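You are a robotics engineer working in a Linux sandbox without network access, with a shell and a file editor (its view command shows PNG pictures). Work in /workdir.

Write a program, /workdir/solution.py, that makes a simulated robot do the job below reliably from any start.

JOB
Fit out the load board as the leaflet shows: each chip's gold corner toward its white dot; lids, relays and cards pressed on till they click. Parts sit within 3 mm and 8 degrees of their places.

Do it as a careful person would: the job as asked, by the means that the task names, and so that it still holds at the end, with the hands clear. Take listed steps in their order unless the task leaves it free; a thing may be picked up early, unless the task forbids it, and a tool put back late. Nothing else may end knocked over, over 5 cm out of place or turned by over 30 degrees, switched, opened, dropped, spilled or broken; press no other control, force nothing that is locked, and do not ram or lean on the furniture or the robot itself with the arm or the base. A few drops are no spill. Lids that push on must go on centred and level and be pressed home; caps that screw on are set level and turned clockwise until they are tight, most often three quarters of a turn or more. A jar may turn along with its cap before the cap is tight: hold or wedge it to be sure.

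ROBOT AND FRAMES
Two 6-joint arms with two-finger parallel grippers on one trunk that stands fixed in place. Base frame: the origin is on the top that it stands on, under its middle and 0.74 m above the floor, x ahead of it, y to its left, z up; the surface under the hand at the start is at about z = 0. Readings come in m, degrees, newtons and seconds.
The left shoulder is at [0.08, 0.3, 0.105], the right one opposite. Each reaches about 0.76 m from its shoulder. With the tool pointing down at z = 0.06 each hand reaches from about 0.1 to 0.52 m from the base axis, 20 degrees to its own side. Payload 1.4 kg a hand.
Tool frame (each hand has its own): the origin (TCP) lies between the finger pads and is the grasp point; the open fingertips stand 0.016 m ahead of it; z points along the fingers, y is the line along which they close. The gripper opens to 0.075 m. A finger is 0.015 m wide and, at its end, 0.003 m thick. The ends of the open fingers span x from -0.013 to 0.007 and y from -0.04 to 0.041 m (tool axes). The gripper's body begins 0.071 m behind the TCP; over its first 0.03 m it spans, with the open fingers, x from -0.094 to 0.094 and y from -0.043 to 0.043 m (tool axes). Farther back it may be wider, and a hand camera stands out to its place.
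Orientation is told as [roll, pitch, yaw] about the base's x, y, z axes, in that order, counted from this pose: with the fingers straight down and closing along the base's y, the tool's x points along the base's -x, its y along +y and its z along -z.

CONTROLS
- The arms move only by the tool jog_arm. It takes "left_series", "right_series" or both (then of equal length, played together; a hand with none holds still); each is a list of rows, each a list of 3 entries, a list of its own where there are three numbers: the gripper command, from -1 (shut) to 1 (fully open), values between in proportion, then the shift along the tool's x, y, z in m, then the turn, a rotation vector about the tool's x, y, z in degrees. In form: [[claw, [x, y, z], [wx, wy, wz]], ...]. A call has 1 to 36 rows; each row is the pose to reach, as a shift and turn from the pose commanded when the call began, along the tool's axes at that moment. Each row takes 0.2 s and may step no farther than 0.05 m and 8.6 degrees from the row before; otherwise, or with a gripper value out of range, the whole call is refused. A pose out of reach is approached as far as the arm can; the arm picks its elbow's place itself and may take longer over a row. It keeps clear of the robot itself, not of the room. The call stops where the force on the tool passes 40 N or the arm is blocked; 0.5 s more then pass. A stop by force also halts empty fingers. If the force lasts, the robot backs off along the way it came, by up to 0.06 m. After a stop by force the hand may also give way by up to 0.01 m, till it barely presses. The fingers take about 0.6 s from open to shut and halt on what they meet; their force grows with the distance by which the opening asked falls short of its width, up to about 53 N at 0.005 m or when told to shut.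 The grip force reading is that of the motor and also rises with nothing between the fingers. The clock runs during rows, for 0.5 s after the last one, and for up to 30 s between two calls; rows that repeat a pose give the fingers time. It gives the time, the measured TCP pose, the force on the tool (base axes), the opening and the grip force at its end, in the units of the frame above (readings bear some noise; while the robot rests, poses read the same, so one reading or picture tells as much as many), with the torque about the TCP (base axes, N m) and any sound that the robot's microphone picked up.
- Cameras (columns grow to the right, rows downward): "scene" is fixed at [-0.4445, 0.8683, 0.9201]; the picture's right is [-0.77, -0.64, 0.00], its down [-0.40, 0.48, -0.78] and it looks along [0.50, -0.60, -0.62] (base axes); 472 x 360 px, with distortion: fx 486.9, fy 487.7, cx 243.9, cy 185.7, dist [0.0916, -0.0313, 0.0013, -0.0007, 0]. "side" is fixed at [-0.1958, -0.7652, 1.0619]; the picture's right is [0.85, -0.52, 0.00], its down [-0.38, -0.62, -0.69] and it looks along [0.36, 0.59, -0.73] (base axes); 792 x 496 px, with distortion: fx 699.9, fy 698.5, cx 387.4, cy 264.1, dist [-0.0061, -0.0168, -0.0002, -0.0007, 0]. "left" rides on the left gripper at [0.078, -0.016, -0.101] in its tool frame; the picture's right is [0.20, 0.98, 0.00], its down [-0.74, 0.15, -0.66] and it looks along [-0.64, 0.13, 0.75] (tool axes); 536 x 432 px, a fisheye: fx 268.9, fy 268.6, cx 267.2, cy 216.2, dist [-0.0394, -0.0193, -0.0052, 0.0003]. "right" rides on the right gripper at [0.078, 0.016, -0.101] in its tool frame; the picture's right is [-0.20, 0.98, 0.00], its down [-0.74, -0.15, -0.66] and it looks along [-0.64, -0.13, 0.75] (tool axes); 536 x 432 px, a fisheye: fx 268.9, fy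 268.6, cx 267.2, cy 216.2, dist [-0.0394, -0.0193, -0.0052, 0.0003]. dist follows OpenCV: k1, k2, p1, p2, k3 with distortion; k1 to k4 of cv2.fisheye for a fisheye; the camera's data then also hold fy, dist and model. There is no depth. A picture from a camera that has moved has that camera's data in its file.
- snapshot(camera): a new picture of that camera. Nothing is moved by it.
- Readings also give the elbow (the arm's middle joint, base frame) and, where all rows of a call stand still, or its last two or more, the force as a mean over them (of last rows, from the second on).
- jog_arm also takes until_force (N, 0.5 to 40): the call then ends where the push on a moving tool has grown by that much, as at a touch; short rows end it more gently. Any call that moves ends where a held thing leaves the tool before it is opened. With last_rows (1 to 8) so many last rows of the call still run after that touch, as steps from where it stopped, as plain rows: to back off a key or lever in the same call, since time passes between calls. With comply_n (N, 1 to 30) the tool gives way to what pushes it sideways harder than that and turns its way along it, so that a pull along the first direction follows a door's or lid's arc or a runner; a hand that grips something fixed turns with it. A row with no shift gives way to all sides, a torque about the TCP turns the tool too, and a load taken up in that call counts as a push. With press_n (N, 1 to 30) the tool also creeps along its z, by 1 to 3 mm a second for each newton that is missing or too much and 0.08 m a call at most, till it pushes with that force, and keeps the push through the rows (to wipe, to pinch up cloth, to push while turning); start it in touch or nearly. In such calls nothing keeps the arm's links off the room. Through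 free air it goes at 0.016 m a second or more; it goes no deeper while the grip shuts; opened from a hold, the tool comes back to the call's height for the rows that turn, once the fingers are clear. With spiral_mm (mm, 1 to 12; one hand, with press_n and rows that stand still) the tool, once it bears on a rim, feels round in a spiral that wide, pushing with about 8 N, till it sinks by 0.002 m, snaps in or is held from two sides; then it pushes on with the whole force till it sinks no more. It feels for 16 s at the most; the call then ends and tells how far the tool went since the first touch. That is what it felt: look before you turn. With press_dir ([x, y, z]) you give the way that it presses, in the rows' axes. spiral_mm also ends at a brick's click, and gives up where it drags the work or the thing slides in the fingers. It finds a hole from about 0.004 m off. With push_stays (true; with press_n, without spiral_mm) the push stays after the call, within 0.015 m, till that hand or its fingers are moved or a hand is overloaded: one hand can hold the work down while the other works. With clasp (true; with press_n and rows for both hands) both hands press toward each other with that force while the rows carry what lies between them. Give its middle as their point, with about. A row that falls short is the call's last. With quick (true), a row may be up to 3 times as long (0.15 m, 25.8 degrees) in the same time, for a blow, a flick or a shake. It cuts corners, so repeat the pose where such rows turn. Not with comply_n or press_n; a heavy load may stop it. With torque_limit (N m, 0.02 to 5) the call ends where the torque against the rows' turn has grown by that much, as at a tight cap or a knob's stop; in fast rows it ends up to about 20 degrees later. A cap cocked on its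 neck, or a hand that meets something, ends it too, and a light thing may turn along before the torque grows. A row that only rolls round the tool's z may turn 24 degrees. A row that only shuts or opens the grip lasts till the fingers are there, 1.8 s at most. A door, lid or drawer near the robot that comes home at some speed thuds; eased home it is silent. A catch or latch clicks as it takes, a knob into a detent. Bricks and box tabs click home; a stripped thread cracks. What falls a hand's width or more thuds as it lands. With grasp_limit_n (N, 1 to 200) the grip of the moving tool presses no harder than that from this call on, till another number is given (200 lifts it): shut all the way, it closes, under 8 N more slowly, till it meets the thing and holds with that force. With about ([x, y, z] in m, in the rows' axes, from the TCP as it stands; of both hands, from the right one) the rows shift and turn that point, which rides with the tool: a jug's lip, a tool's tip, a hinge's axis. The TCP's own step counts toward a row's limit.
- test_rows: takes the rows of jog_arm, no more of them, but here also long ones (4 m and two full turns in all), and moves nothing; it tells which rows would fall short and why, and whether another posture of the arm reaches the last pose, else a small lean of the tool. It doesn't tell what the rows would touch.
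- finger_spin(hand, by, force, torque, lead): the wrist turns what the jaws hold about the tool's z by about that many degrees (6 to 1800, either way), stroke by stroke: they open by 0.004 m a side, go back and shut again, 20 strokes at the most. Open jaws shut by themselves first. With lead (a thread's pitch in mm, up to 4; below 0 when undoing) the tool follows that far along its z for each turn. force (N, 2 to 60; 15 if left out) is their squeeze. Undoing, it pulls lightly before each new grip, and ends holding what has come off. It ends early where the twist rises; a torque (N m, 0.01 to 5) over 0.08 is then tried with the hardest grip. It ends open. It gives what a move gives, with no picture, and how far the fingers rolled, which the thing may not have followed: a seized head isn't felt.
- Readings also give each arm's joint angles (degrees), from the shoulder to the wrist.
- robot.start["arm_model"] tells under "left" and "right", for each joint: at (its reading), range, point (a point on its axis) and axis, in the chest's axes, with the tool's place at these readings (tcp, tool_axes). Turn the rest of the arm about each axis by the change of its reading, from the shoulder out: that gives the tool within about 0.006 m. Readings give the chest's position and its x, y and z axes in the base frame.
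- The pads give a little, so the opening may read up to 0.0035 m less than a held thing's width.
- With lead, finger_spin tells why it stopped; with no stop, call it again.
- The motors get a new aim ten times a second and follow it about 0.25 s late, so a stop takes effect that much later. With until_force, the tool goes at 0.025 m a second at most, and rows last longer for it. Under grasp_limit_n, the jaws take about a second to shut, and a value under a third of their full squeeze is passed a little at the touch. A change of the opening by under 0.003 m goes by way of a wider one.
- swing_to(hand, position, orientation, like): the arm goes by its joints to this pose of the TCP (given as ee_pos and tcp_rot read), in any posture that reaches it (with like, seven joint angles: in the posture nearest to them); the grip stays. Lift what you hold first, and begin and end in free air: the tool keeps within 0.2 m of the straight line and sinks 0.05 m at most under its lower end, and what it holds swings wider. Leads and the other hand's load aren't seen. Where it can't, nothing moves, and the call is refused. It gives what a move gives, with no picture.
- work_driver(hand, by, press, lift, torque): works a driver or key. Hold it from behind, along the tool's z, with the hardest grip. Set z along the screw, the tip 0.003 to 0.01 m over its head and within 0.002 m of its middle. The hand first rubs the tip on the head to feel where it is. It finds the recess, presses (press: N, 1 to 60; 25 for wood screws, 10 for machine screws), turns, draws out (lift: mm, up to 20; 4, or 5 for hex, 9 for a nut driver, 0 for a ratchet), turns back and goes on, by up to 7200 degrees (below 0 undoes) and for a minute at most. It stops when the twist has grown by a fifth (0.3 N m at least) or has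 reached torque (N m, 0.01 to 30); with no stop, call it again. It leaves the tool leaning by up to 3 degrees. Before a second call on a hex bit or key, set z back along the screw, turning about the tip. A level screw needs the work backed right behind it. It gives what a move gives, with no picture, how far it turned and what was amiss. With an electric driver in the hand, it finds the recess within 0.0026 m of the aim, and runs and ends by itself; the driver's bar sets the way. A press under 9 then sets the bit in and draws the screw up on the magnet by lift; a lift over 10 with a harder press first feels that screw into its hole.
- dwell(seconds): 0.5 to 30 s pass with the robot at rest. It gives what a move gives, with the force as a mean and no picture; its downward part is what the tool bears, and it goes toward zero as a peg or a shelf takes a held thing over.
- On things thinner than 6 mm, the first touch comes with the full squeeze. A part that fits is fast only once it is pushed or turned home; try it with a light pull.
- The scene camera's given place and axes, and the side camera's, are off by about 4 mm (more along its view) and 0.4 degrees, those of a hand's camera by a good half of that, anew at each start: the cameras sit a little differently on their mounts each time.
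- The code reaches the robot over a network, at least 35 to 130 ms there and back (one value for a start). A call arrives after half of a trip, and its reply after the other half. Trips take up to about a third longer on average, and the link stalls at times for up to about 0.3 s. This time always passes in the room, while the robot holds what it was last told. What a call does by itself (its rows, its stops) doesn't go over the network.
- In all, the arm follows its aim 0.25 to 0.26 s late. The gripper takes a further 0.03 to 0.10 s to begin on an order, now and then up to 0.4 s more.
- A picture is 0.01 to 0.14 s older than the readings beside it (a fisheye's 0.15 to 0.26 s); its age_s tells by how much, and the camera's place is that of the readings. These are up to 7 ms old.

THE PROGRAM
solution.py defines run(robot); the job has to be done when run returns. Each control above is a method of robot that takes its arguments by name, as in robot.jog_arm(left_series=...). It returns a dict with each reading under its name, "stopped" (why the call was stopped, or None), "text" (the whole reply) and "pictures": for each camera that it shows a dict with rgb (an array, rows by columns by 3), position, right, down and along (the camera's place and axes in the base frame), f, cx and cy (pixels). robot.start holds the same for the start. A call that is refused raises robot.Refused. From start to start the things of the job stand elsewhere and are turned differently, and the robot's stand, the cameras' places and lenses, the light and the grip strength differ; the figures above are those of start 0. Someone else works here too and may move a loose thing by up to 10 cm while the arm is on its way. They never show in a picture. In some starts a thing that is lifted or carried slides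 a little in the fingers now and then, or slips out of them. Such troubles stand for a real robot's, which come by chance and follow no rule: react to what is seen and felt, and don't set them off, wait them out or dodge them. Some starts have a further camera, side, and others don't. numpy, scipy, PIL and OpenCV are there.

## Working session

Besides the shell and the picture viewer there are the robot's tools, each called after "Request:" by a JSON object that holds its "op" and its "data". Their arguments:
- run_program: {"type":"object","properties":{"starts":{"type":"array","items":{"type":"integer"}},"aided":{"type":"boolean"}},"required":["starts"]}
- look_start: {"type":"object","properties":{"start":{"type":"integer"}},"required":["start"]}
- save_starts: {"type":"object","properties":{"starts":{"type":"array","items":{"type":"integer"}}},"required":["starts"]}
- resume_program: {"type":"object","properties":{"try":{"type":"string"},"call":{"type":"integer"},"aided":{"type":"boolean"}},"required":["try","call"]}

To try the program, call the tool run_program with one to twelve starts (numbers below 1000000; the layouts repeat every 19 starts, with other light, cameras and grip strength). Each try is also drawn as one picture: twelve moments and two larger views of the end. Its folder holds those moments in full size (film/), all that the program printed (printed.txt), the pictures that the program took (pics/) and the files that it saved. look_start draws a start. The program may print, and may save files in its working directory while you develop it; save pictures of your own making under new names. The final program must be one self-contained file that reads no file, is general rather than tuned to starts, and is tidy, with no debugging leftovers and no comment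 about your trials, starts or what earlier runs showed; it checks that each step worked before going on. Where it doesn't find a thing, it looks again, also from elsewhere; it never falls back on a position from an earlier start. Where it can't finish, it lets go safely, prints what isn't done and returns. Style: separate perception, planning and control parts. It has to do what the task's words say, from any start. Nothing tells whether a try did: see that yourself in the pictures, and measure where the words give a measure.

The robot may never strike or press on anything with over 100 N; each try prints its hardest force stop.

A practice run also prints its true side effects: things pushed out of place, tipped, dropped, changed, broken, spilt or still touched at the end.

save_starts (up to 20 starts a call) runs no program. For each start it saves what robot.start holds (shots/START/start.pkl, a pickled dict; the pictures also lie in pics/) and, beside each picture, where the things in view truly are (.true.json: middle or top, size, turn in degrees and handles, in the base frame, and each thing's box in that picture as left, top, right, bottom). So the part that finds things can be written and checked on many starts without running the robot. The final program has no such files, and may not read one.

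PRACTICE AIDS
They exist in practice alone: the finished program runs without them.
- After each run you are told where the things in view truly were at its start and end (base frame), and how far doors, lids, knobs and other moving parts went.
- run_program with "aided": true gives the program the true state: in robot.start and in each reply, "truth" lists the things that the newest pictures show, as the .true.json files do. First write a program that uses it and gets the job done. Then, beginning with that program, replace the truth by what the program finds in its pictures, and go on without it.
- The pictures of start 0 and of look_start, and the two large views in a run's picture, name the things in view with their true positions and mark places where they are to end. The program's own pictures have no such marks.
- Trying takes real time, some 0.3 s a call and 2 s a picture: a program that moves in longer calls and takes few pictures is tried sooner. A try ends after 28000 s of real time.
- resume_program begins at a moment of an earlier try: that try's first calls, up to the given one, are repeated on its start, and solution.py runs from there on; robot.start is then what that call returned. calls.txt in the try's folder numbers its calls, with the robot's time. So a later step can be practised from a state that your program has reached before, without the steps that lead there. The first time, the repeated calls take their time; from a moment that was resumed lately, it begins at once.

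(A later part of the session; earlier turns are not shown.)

View /workdir/v/sv.png

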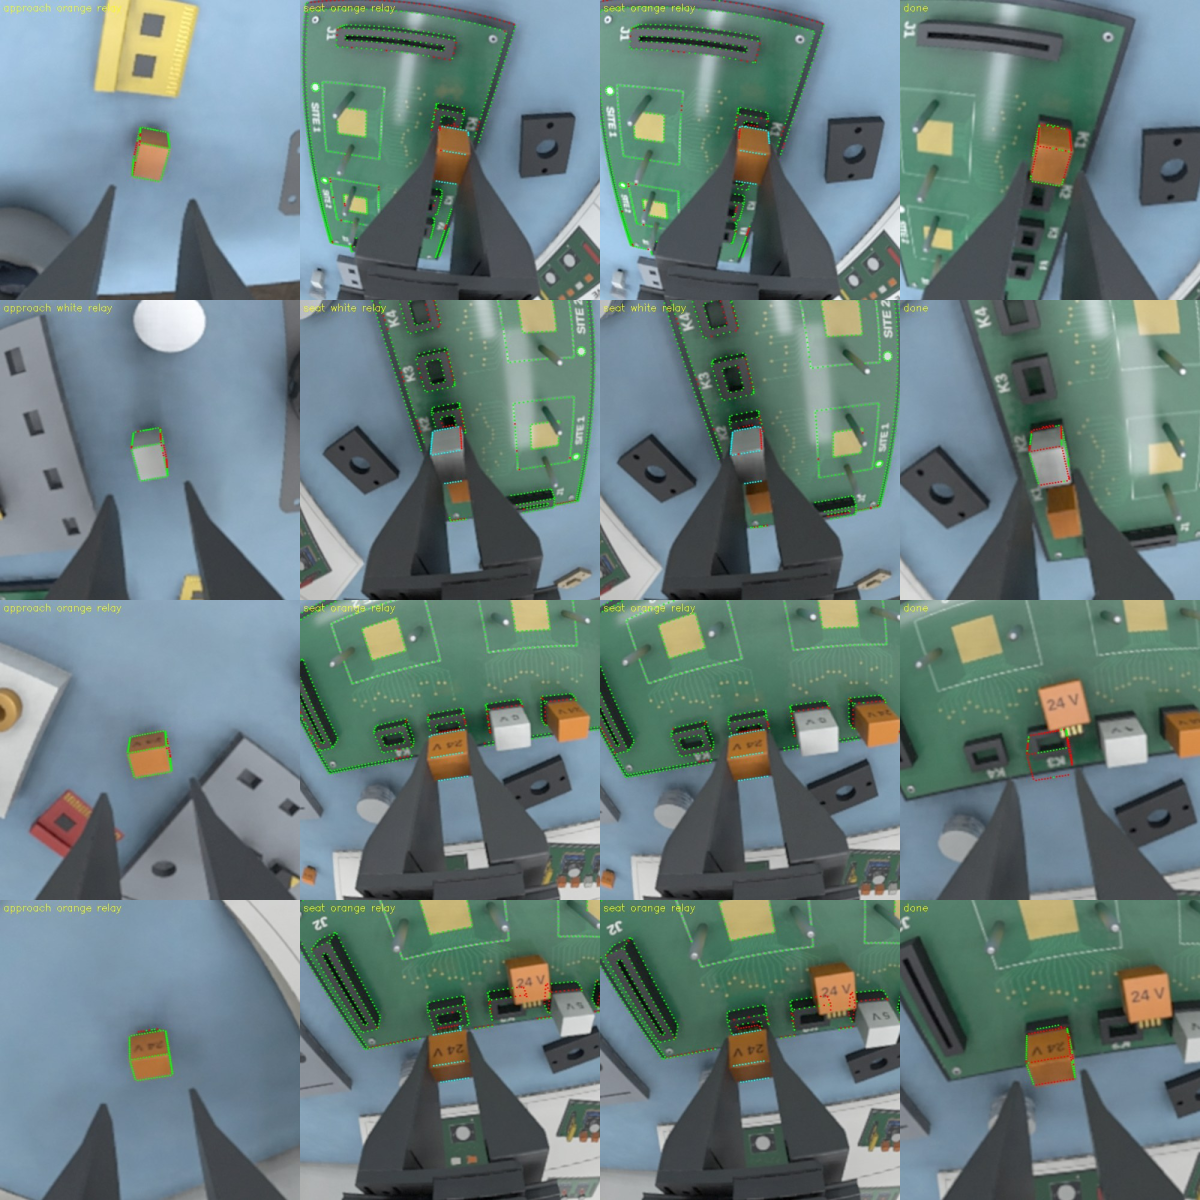

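```bash
cd /workdir; wc -l src/*.py dev/*.py solution.py; cat src/a_geometry.py src/b_robot.py src/c_kit.py
```

```text
   209 src/a_geometry.py
    73 src/b_robot.py
   210 src/c_kit.py
   169 src/d_view.py
   132 src/e_calibration.py
   103 src/f_search.py
   229 src/g_finder.py
   127 src/h_terrain.py
   139 src/i_motion.py
   154 src/j_grasps.py
   146 src/k_arm.py
   226 src/l_survey.py
    76 src/m_handling.py
    45 dev/b1.py
    22 dev/b2.py
    48 dev/b3.py
    39 dev/b4.py
    28 dev/b5.py
    14 dev/b6.py
    53 dev/base.py
    37 dev/c1.py
    28 dev/c2.py
     9 dev/cal_old.py
   124 dev/edge.py
    34 dev/exp1.py
    61 dev/f1.py
    12 dev/f2.py
    23 dev/f3.py
    10 dev/f4.py
    35 dev/f5.py
    15 dev/f6.py
     7 dev/f7.py
    25 dev/g1.py
    27 dev/g2.py
    21 dev/g3.py
    25 dev/g4.py
    31 dev/g5.py
    58 dev/harness.py
    68 dev/models.py
    49 dev/mot.py
    15 dev/p1.py
    43 dev/p2.py
    13 dev/plot.py
    11 dev/rec.py
     6 dev/sh.py
    15 dev/stub_survey.py
     9 dev/t.py
    28 dev/viz.py
     7 dev/x1.py
    39 solution.py
  3127 total
"""Fits out the load board: finds the parts with the hand cameras and seats them in the leaflet's order.

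Lengths are in millimetres and angles in degrees; a twist holds a shift and a rotation vector in radians.
A pose is a 4 x 4 matrix. The world frame is the robot's base frame, with the table top at z = 0.
"""
import copy
import itertools
from collections import Counter, namedtuple

import cv2
import numpy as np
from scipy.ndimage import gaussian_filter1d
from scipy.spatial import cKDTree
from scipy.spatial.transform import Rotation

cv2.setNumThreads(1)


# ======================================================================================================================
# Geometry
# ======================================================================================================================

TOOL_DOWN = np.diag([-1.0, 1.0, -1.0])
TWIST_UNITS = np.array([1, 1, 1] + [np.pi / 180] * 3)


def pose(rotation=None, position=(0, 0, 0)):
    result = np.eye(4)
    if rotation is not None:
        result[:3, :3] = rotation
    result[:3, 3] = position
    return result


def shift(x=0.0, y=0.0, z=0.0):
    return pose(position=(x, y, z))


def sin(degrees):
    return np.sin(np.radians(degrees))


def cos(degrees):
    return np.cos(np.radians(degrees))


def turn_x(degrees):
    return pose([[1, 0, 0], [0, cos(degrees), -sin(degrees)], [0, sin(degrees), cos(degrees)]])


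def turn_y(degrees):
    return pose([[cos(degrees), 0, sin(degrees)], [0, 1, 0], [-sin(degrees), 0, cos(degrees)]])


def turn_z(degrees):
    return pose([[cos(degrees), -sin(degrees), 0], [sin(degrees), cos(degrees), 0], [0, 0, 1]])


def invert(frame):
    return pose(frame[:3, :3].T, -frame[:3, :3].T @ frame[:3, 3])


def apply(frame, points):
    return np.asarray(points, float) @ frame[:3, :3].T + frame[:3, 3]


def from_twist(twist):
    return pose(cv2.Rodrigues(np.array(twist[3:], float))[0], twist[:3])


def to_twist(frame):
    return np.r_[frame[:3, 3], Rotation.from_matrix(frame[:3, :3]).as_rotvec()]


def adjoint(frame):
    """Carries a twist from the axes of a frame into those of its parent."""
    rotation = frame[:3, :3]
    return np.block([[rotation, np.cross(frame[:3, 3], rotation.T).T], [np.zeros((3, 3)), rotation]])


def norm(vectors):
    return np.linalg.norm(vectors, axis=-1)


def unit(vectors):
    return vectors / (norm(vectors)[..., None] + 1e-12)


def angle_between(first, second):
    """The turn that separates two poses."""
    return np.degrees(np.arccos(np.clip((np.sum(first[:3, :3] * second[:3, :3]) - 1) / 2, -1, 1)))


def blend(first, second, share):
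    """The pose a share of the way from the first to the second."""
    return first @ from_twist(share * to_twist(invert(first) @ second))


def lattice(*axes):
    """All combinations of the values along the given axes, one a row."""
    return np.stack(np.meshgrid(*axes, indexing="ij"), -1).reshape(-1, len(axes)).astype(float)


class Shape:
    """A thing made of boxes and upright cylinders, with sample points along its visible edges."""

    def __init__(self, spacing):
        self.spacing = spacing
        self.points, self.tangents = np.zeros((0, 3)), np.zeros((0, 3))
        self.drawn = np.zeros(0, bool)
        self.boxes, self.cylinders, self.limbs = np.zeros((0, 2, 3)), np.zeros((0, 5)), []
        self.corners = []

    def _add(self, points, tangents, drawn=False):
        self.points, self.tangents = np.vstack([self.points, points]), np.vstack([self.tangents, tangents])
        self.drawn = np.r_[self.drawn, [drawn] * len(points)]

    def _sample(self, start, end):
        start, end = np.array(start, float), np.array(end, float)
        length = norm(end - start)
        count = max(1, round((length - 2.4) / self.spacing) + 1)
        along = np.linspace(1.2, length - 1.2, count) if count > 1 else np.array([length / 2])
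        direction = (end - start) / length
        return start + along[:, None] * direction, np.tile(direction, (count, 1))

    def line(self, start, end, drawn=False):
        """An edge between two faces or colours, or with drawn a thin light line."""
        self._add(*self._sample(start, end), drawn)

    def loop(self, corners, drawn=False):
        for start, end in zip(corners, corners[1:] + corners[:1]):
            self.line(start, end, drawn)

    def rectangle(self, x, y, z, size_x, size_y, drawn=False):
        self.loop([(x + i * size_x / 2, y + j * size_y / 2, z) for i, j in ((-1, -1), (1, -1), (1, 1), (-1, 1))], drawn)

    def circle(self, x, y, z, radius):
        angles = np.linspace(0, 360, max(12, int(2 * np.pi * radius / self.spacing)), endpoint=False)
        self._add(np.c_[x + radius * cos(angles), y + radius * sin(angles), z + 0 * angles],
                  np.c_[-sin(angles), cos(angles), 0 * angles])

    def solid(self, x, y, size_x, size_y, bottom, top):
        """A box that takes up room but adds no edges."""
        low, high = (x - size_x / 2, y - size_y / 2, bottom), (x + size_x / 2, y + size_y / 2, top)
        self.boxes = np.concatenate([self.boxes, [[low, high]]])
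        self.corners.append(lattice(*zip(low, high)))

    def box(self, x, y, size_x, size_y, bottom, top):
        self.solid(x, y, size_x, size_y, bottom, top)
        for z in (bottom, top):
            self.rectangle(x, y, z, size_x, size_y)
        for corner in lattice((x - size_x / 2, x + size_x / 2), (y - size_y / 2, y + size_y / 2)):
            self.line((*corner, bottom), (*corner, top))

    def rod(self, x, y, radius, bottom, top):
        """A cylinder that takes up room but adds no edges."""
        self.cylinders = np.vstack([self.cylinders, (x, y, radius, bottom, top)])
        angles, heights = lattice(np.arange(0, 360, 22.5), (bottom, top)).T
        self.corners.append(np.c_[x + radius * cos(angles), y + radius * sin(angles), heights])

    def cylinder(self, x, y, radius, bottom, top):
        self.rod(x, y, radius, bottom, top)
        self.limbs.append((x, y, radius, bottom, top))
        for z in (bottom, top):
            self.circle(x, y, z, radius)

    def edges(self, eye):
        """Points, tangents and kinds of the edges, with the cylinders' sides as they show from the eye."""
        points, tangents = [self.points], [self.tangents]
        for x, y, radius, bottom, top in self.limbs:
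            towards = eye[:2] - (x, y)
            spread = np.arccos(min(1.0, radius / max(norm(towards), 1e-6)))
            for angle in np.arctan2(towards[1], towards[0]) + np.array([-spread, spread]):
                foot = (x + radius * np.cos(angle), y + radius * np.sin(angle))
                side = self._sample((*foot, bottom), (*foot, top))
                points.append(side[0])
                tangents.append(side[1])
        points = np.vstack(points)
        return points, np.vstack(tangents), np.r_[self.drawn, np.zeros(len(points) - len(self.drawn), bool)]

    def blocks(self, eye, points, reach=1.0, margin=-0.15):
        """Which rays from the eye meet the shape, grown by the margin, within reach times the way to their point."""
        rays = points - eye
        rays = np.where(abs(rays) < 1e-9, 1e-9, rays)[:, None]
        low, high = (self.boxes[:, 0] - margin - eye) / rays, (self.boxes[:, 1] + margin - eye) / rays
        enter, leave = np.minimum(low, high).max(2), np.maximum(low, high).min(2)
        if len(self.cylinders):
            x, y, radius, bottom, top = self.cylinders.T
            square = rays[..., 0] ** 2 + rays[..., 1] ** 2
            middle = (rays[..., 0] * (x - eye[0]) + rays[..., 1] * (y - eye[1])) / square
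            half = middle ** 2 - ((x - eye[0]) ** 2 + (y - eye[1]) ** 2 - (radius + margin) ** 2) / square
            half = np.sign(half) * np.sqrt(abs(half))
            low, high = (bottom - margin - eye[2]) / rays[..., 2], (top + margin - eye[2]) / rays[..., 2]
            enter = np.c_[enter, np.maximum(middle - half, np.minimum(low, high))]
            leave = np.c_[leave, np.minimum(middle + half, np.maximum(low, high))]
        return ((enter < leave) & (enter < reach) & (leave > 0)).any(1)

    def vertices(self):
        return np.vstack(self.corners)

    def outline(self):
        """Points spread over the shape's edges."""
        return np.vstack([self.vertices(), self.points[::5]])

    def middle(self):
        return (self.vertices().min(0) + self.vertices().max(0)) / 2

    def radius(self):
        return norm(self.vertices() - self.middle()).max()
from a_geometry import *


# ======================================================================================================================
# The robot's build
# ======================================================================================================================

SIDES = {"left": 1, "right": -1}
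SHOULDER_OUT, UPPER_ARM, FOREARM, FOREARM_BEND, WRIST_LINK = 20.0, 264.0, 252.2, 13.76, 74.0
WRIST_TO_TCP = np.array([44.0, 0.0, 166.4])
JOINT_LOW = np.array([-135.0, -80.0, 22.0, -87.0, -86.0, -116.0])
JOINT_HIGH = np.array([135.0, 112.0, 172.0, 87.0, 86.0, 116.0])
FULL_OPENING = 75.0

# A finger's corners in the tool frame, with y counted outward from its pad.
TIP_INNER, TIP_OUTER, TIP_BACK = (5.4, 0.0, 15.6), (5.3, 2.7, 15.9), (-9.8, -0.16, 11.7)
KNUCKLE, FINGER_SHOULDER, FINGER_BACK = (5.47, 7.52, -11.98), (5.57, 22.91, -49.03), (-41.82, 1.52, -25.24)
FINGER_FRONT = (6.07, 3.01, -53.6)
FINGER_PIECES = (
    np.array([TIP_INNER, TIP_OUTER, (-8.5, 0, 15), (-8.5, 2.7, 15), KNUCKLE, (5.7, 1, -12), (-31, 1, -12)]),
    np.array([KNUCKLE, (5.7, 1, -12), (-31, 1, -12), FINGER_SHOULDER, (5.6, 25, -64), (6, 2.5, -64), (-70, 2.5, -57)]),
)


def arm_base(hand):
    return np.array([60.0, 300.0 * SIDES[hand], 105.0])


def arm_points(hand, joints):
    """Shoulder, elbow, the forearm's end and the wrist, for joints (swing, shoulder, elbow, pitch, roll, spin)."""
    swing, shoulder, elbow, pitch = joints[:4]
    leans = np.array([90, shoulder, shoulder + elbow - FOREARM_BEND, shoulder + elbow + pitch])
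    lengths = np.array([SHOULDER_OUT, UPPER_ARM, FOREARM, WRIST_LINK])
    out, up = np.cumsum(lengths * sin(leans)), np.cumsum(lengths * cos(leans))
    return arm_base(hand) + np.c_[out * cos(swing), out * sin(swing), up]


def forward_kinematics(hand, joints):
    wrist = turn_z(joints[0]) @ turn_y(sum(joints[1:4]) - 180) @ turn_x(joints[4]) @ turn_z(joints[5])
    rotation = wrist[:3, :3] @ TOOL_DOWN
    return pose(rotation, arm_points(hand, joints)[3] + rotation @ WRIST_TO_TCP)


def inverse_kinematics(hand, tool):
    """The joints that give a tool pose, or those of the stretched arm if it is too far."""
    wrist = tool[:3, 3] - tool[:3, :3] @ WRIST_TO_TCP - arm_base(hand)
    swing = np.degrees(np.arctan2(wrist[1], wrist[0]))
    local = turn_z(-swing)[:3, :3] @ tool[:3, :3] @ TOOL_DOWN
    lean, roll, spin = np.degrees([np.arctan2(local[0, 2], local[2, 2]), np.arcsin(np.clip(-local[1, 2], -1, 1)),
                                   np.arctan2(local[1, 0], local[1, 1])])
    out, up = norm(wrist[:2]) - SHOULDER_OUT + WRIST_LINK * sin(lean), wrist[2] + WRIST_LINK * cos(lean)
    bend = np.degrees(np.arccos(np.clip(
        (out ** 2 + up ** 2 - UPPER_ARM ** 2 - FOREARM ** 2) / (2 * UPPER_ARM * FOREARM), -1, 1)))
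    shoulder = np.degrees(np.arctan2(out, up) - np.arctan2(FOREARM * sin(bend), UPPER_ARM + FOREARM * cos(bend)))
    elbow = bend + FOREARM_BEND
    return np.array([swing, shoulder, elbow, lean + 180 - shoulder - elbow, roll, spin])


def joint_margin(joints):
    return min((joints - JOINT_LOW).min(), (JOINT_HIGH - joints).min())


def joint_twists(hand, joints):
    """What a degree of each joint does to the tool, as columns of twists in the world's axes."""
    swung = turn_z(joints[0])
    leant = swung @ turn_y(sum(joints[1:4]) - 180)
    axes = np.array([swung[:3, 2], *[swung[:3, 1]] * 3, leant[:3, 0], (leant @ turn_x(joints[4]))[:3, 2]])
    pivots = np.vstack([arm_base(hand), arm_points(hand, joints)[[0, 1, 2, 3, 3]]])
    return np.radians(np.c_[np.cross(pivots, axes), axes].T)


def finger_points(corners, side, opening):
    return (np.asarray(corners, float) + (0, opening / 2, 0)) * (1, side, 1)
from b_robot import *


# ======================================================================================================================
# The kit and the leaflet's steps
# ======================================================================================================================
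# The board's frame lies in the middle of its top, x away from the robot. A part's frame lies in the middle of its
# underside and is parallel to the board's when the part is seated.

BOARD_SIZE = np.array([123.5, 249.5])
BOARD_TOP, TRAY_TOP = 14.3, 14.0
SITE_X, SITES_Y, PIN_Y, PIN_TOP = -26.0, (44.0, -44.0), 22.0, 30.0
SOCKET_X, SOCKETS_Y, SOCKET_TOP = 40.0, (57.0, 19.0, -19.0, -57.0), 8.3
SLOTS_Y, SLOT_TOP = (108.0, -108.0), 11.5
TRAY_SLOTS = ((74, 42), (74, -42))
TRAY_HOLES = ((26, 60), (26, -60))
TRAY_POCKETS = ((-72, 60), (-72, 20), (-72, -20), (-72, -60))
TRAY_PEDESTALS, PEDESTAL_TOP = ((-18, 24), (-18, -24)), 22.0


def board_shape():
    shape = Shape(3.0)
    shape.solid(0, 0, *BOARD_SIZE, -3.6, 0)
    shape.rectangle(0, 0, 0, *BOARD_SIZE)
    shape.solid(0, 0, 133.3, 261.0, -BOARD_TOP, -3.6)
    shape.rectangle(0, 0, -3.6, 133.3, 261.0)
    for y in SITES_Y:
        shape.rectangle(SITE_X, y, 0, 22.1, 22.1)
        shape.rectangle(SITE_X, y, 0, 44.6, 58.8, drawn=True)
        shape.circle(SITE_X - 28, y + 25.1, 0, 3.1)
        for side in (-1, 1):
            shape.rod(SITE_X, y + side * PIN_Y, 2.5, 0, PIN_TOP)
    for y in SOCKETS_Y:
        shape.box(SOCKET_X, y, 17.95, 22.8, 0, SOCKET_TOP)
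        shape.rectangle(SOCKET_X, y, SOCKET_TOP, 8.6, 14.85)
    for y in SLOTS_Y:
        shape.box(0, y, 67.7, 11.9, 0, SLOT_TOP)
        shape.rectangle(0, y, SLOT_TOP, 56.7, 3.0)
    return shape


def tray_shape():
    shape = Shape(3.5)
    shape.box(0, 0, 183.6, 163.6, 0, TRAY_TOP)
    for x, y in TRAY_SLOTS:
        shape.rectangle(x, y, TRAY_TOP, 2.6, 58)
    for x, y in TRAY_HOLES:
        shape.circle(x, y, TRAY_TOP, 9.7)
    for x, y in TRAY_POCKETS:
        shape.rectangle(x, y, TRAY_TOP, 9.5, 15.5)
    for x, y in TRAY_PEDESTALS:
        shape.solid(x, y, 16, 16, TRAY_TOP, PEDESTAL_TOP - 0.5)
    return shape


def with_pin_holes(shape, top):
    for side in (-1, 1):
        shape.circle(0, side * PIN_Y, top, 2.8)
    return shape


def block_shape():
    shape = Shape(1.8)
    shape.box(0, 0, 41.75, 55.9, 0.15, 9.8)
    shape.box(0, 0, 19.75, 19.75, 9.8, 16.55)
    return with_pin_holes(shape, 9.8)


def nest_shape():
    shape, (wide, long, top, floor, pocket, mouth, channel) = Shape(1.8), (20.93, 27.93, 12.8, 3.66, 13.95, 15.74, 10.92)
    shape.solid(0, 0, 2 * wide, 2 * long, 0.3, floor)
    shape.rectangle(0, 0, 0.3, 2 * wide, 2 * long)
    shape.rectangle(0, 0, floor, 21.5, 21.5)
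    for side in (-1, 1):
        shape.solid(0, side * (long + pocket + 1) / 2, 2 * wide, long - pocket - 1, 0.3, top)
        rim, foot = ([(wide, channel), (inner, channel), (inner, inner), (-inner, inner), (-inner, channel), (-wide, channel)]
                     for inner in (mouth, pocket))
        shape.loop([(x, side * y, top) for x, y in [(wide, long), *rim, (-wide, long)]])
        for start, end in zip(foot, foot[1:]):
            shape.line((start[0], side * start[1], floor), (end[0], side * end[1], floor))
        shape.line((side * wide, -channel, floor), (side * wide, channel, floor))
        for end in (-1, 1):
            shape.solid(end * (pocket + wide) / 2, side * (channel + long) / 2, wide - pocket, long - channel, 0.3, top)
            shape.line((end * wide, side * long, 0.3), (end * wide, side * long, top))
            shape.line((end * wide, side * channel, floor), (end * wide, side * channel, top))
    return with_pin_holes(shape, top)


def chip_shape():
    shape = Shape(1.5)
    for size, bottom, top, edge in ((26.9, 0, 1.5, 0), (25.55, 1.5, 5, 5)):
        shape.solid(0, 0, size, size, bottom, top)
        shape.rectangle(0, 0, edge, size, size)
    shape.rectangle(4.0, -1.4, 5, 8.5, 19.4)
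    shape.line((-1.05, 12.7, 5), (-12.7, 1.05, 5))
    return shape


def lid_shape():
    shape = Shape(1.8)
    shape.box(0, 0, 41.8, 56.0, 0.3, 8.7)
    shape.circle(0, 0, 8.7, 9.33)
    return with_pin_holes(shape, 8.7)


def sink_shape():
    shape = Shape(1.5)
    shape.cylinder(0, 0, 16.05, 11.9, 28)
    shape.rod(0, 0, 8.5, 0, 11.9)
    return shape


def relay_shape():
    shape = Shape(1.5)
    shape.box(0, 0, 15.6, 20.6, 8.4, 29.8)
    shape.solid(0, 0, 7.6, 13.6, 0, 8.4)
    shape.rectangle(0, 0, 0.2, 7.6, 13.6)
    return shape


def card_shape():
    shape = Shape(1.8)
    shape.box(0, 0, 55.9, 10.5, 36.35, 47)
    shape.box(0, 0, 56, 1.6, 0, 36.35)
    for x, y in lattice((-12.1, 12.1), (-1.5, 1.5)):
        shape.box(x, y, 12.8, 1.35, 16.8, 28)
    return shape


def finger_shape():
    """The outlines of the open fingers, in the tool frame."""
    shape = Shape(3.0)
    for side in (-1, 1):
        for ends in ((TIP_INNER, TIP_OUTER), (TIP_OUTER, KNUCKLE), (KNUCKLE, FINGER_SHOULDER), (TIP_BACK, FINGER_BACK),
                     (TIP_INNER, FINGER_FRONT)):
            shape.line(*finger_points(ends, side, FULL_OPENING))
    return shape


BOARD, TRAY, FINGERS = board_shape(), tray_shape(), finger_shape()

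# A way to hold a part: the jaws close along its y turned by heading, on two faces of that width and length that reach
# from bottom to top. Of two ways, the one with the lower cost is preferred.
Hold = namedtuple("Hold", "heading width length bottom top cost")

# symmetry: how many turns about z leave the part the same. lies: the ways it may lie on the table, likeliest first.
# homes: its places on the tray. entry: the height over the board at which it meets its seat's rim or pins.
Kind = namedtuple("Kind", "name colour shape symmetry lies homes holds entry clicks")
Step = namedtuple("Step", "name kind seat base")

UPRIGHT, OVERTURNED, ON_SIDE, ON_END = np.eye(4), turn_x(180), turn_y(90), turn_x(90)
ROUND = 12


def plate(name, colour, shape, top, clicks):
    return Kind(name, colour, shape, 2, (UPRIGHT, OVERTURNED, ON_SIDE, ON_END), (),
                (Hold(0, 56, 42, 0, top, 0.0), Hold(90, 42, 56, 0, top, 0.2)), PIN_TOP, clicks)


def relay(colour):
    return Kind(colour + " relay", colour, relay_shape(), 2, (UPRIGHT, ON_SIDE, ON_END, OVERTURNED),
                tuple(shift(x, y, 6) for x, y in TRAY_POCKETS),
                (Hold(0, 21, 16, 8, 30, 0.0), Hold(90, 16, 21, 8, 30, 0.0)), SOCKET_TOP, True)


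def card(colour):
    return Kind(colour + " card", colour + " or gold", card_shape(), 2, (turn_x(82.3), OVERTURNED, ON_SIDE),
                tuple(shift(x, y, 4.5) @ turn_z(90) for x, y in TRAY_SLOTS),
                (Hold(90, 56, 10.5, 36.4, 47, 0.0), Hold(0, 10.5, 56, 36.4, 47, 0.0)), SLOT_TOP, True)


BLOCK = plate("contact block", "tan", block_shape(), 10, False)
NEST = plate("chip nest", "blue", nest_shape(), 13, False)._replace(holds=(Hold(0, 56, 42, 0, 13, 0.0),))
LID = plate("socket lid", "black", lid_shape(), 9, True)
CHIP = Kind("chip", "black or gold", chip_shape(), 1, (UPRIGHT, OVERTURNED),
            tuple(shift(x, y, PEDESTAL_TOP) @ turn_z(heading) for x, y in TRAY_PEDESTALS for heading in (0, 90, 180, 270)),
            (Hold(0, 27, 27, -2.5, 5, 0.0), Hold(90, 27, 27, -2.5, 5, 0.0)), 23.0, False)
SINK = Kind("heat sink", "white", sink_shape(), ROUND, (UPRIGHT, OVERTURNED, ON_SIDE),
            tuple(shift(x, y, 4) for x, y in TRAY_HOLES),
            tuple(Hold(heading, 32, 8, 12, 28, 0.0) for heading in range(0, 180, 30)), 32.0, False)
ORANGE_RELAY, WHITE_RELAY, RED_CARD, YELLOW_CARD = relay("orange"), relay("white"), card("red"), card("yellow")


def leaflet_steps():
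    """The steps in the leaflet's order; a step's base is the step that it builds on."""
    steps, below = [], (None, None)
    for kind, height in ((BLOCK, 0.0), (NEST, 10.0), (CHIP, 16.8), (LID, 23.0), (SINK, 22.0)):
        names = [f"{kind.name} on site {number}" for number in (1, 2)]
        steps += [Step(name, kind, shift(SITE_X, y, height), base) for name, y, base in zip(names, SITES_Y, below)]
        below = names
    for number, (kind, y) in enumerate(zip((ORANGE_RELAY, WHITE_RELAY, ORANGE_RELAY, ORANGE_RELAY), SOCKETS_Y), 1):
        steps.append(Step(f"{kind.name} in K{number}", kind, shift(SOCKET_X, y, 0.3), None))
    for number, (kind, y) in enumerate(zip((RED_CARD, YELLOW_CARD), SLOTS_Y), 1):
        steps.append(Step(f"{kind.name} in J{number}", kind, shift(0, y, 1.5), None))
    return steps


STEPS = leaflet_steps()
KINDS = list({step.kind.name: step.kind for step in STEPS}.values())


def twins(kind):
    """The turns that leave a part the same."""
    return [turn_z(360 * index / kind.symmetry) for index in range(kind.symmetry)]


def resting(kind, turn, x, y, floor=0.0):
    """The pose of a part that lies turned in this way with its middle over a spot."""
    place = turn @ pose(position=-kind.shape.middle())
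    return shift(x, y, floor + 0.15 - apply(place, kind.shape.vertices())[:, 2].min()) @ place
```

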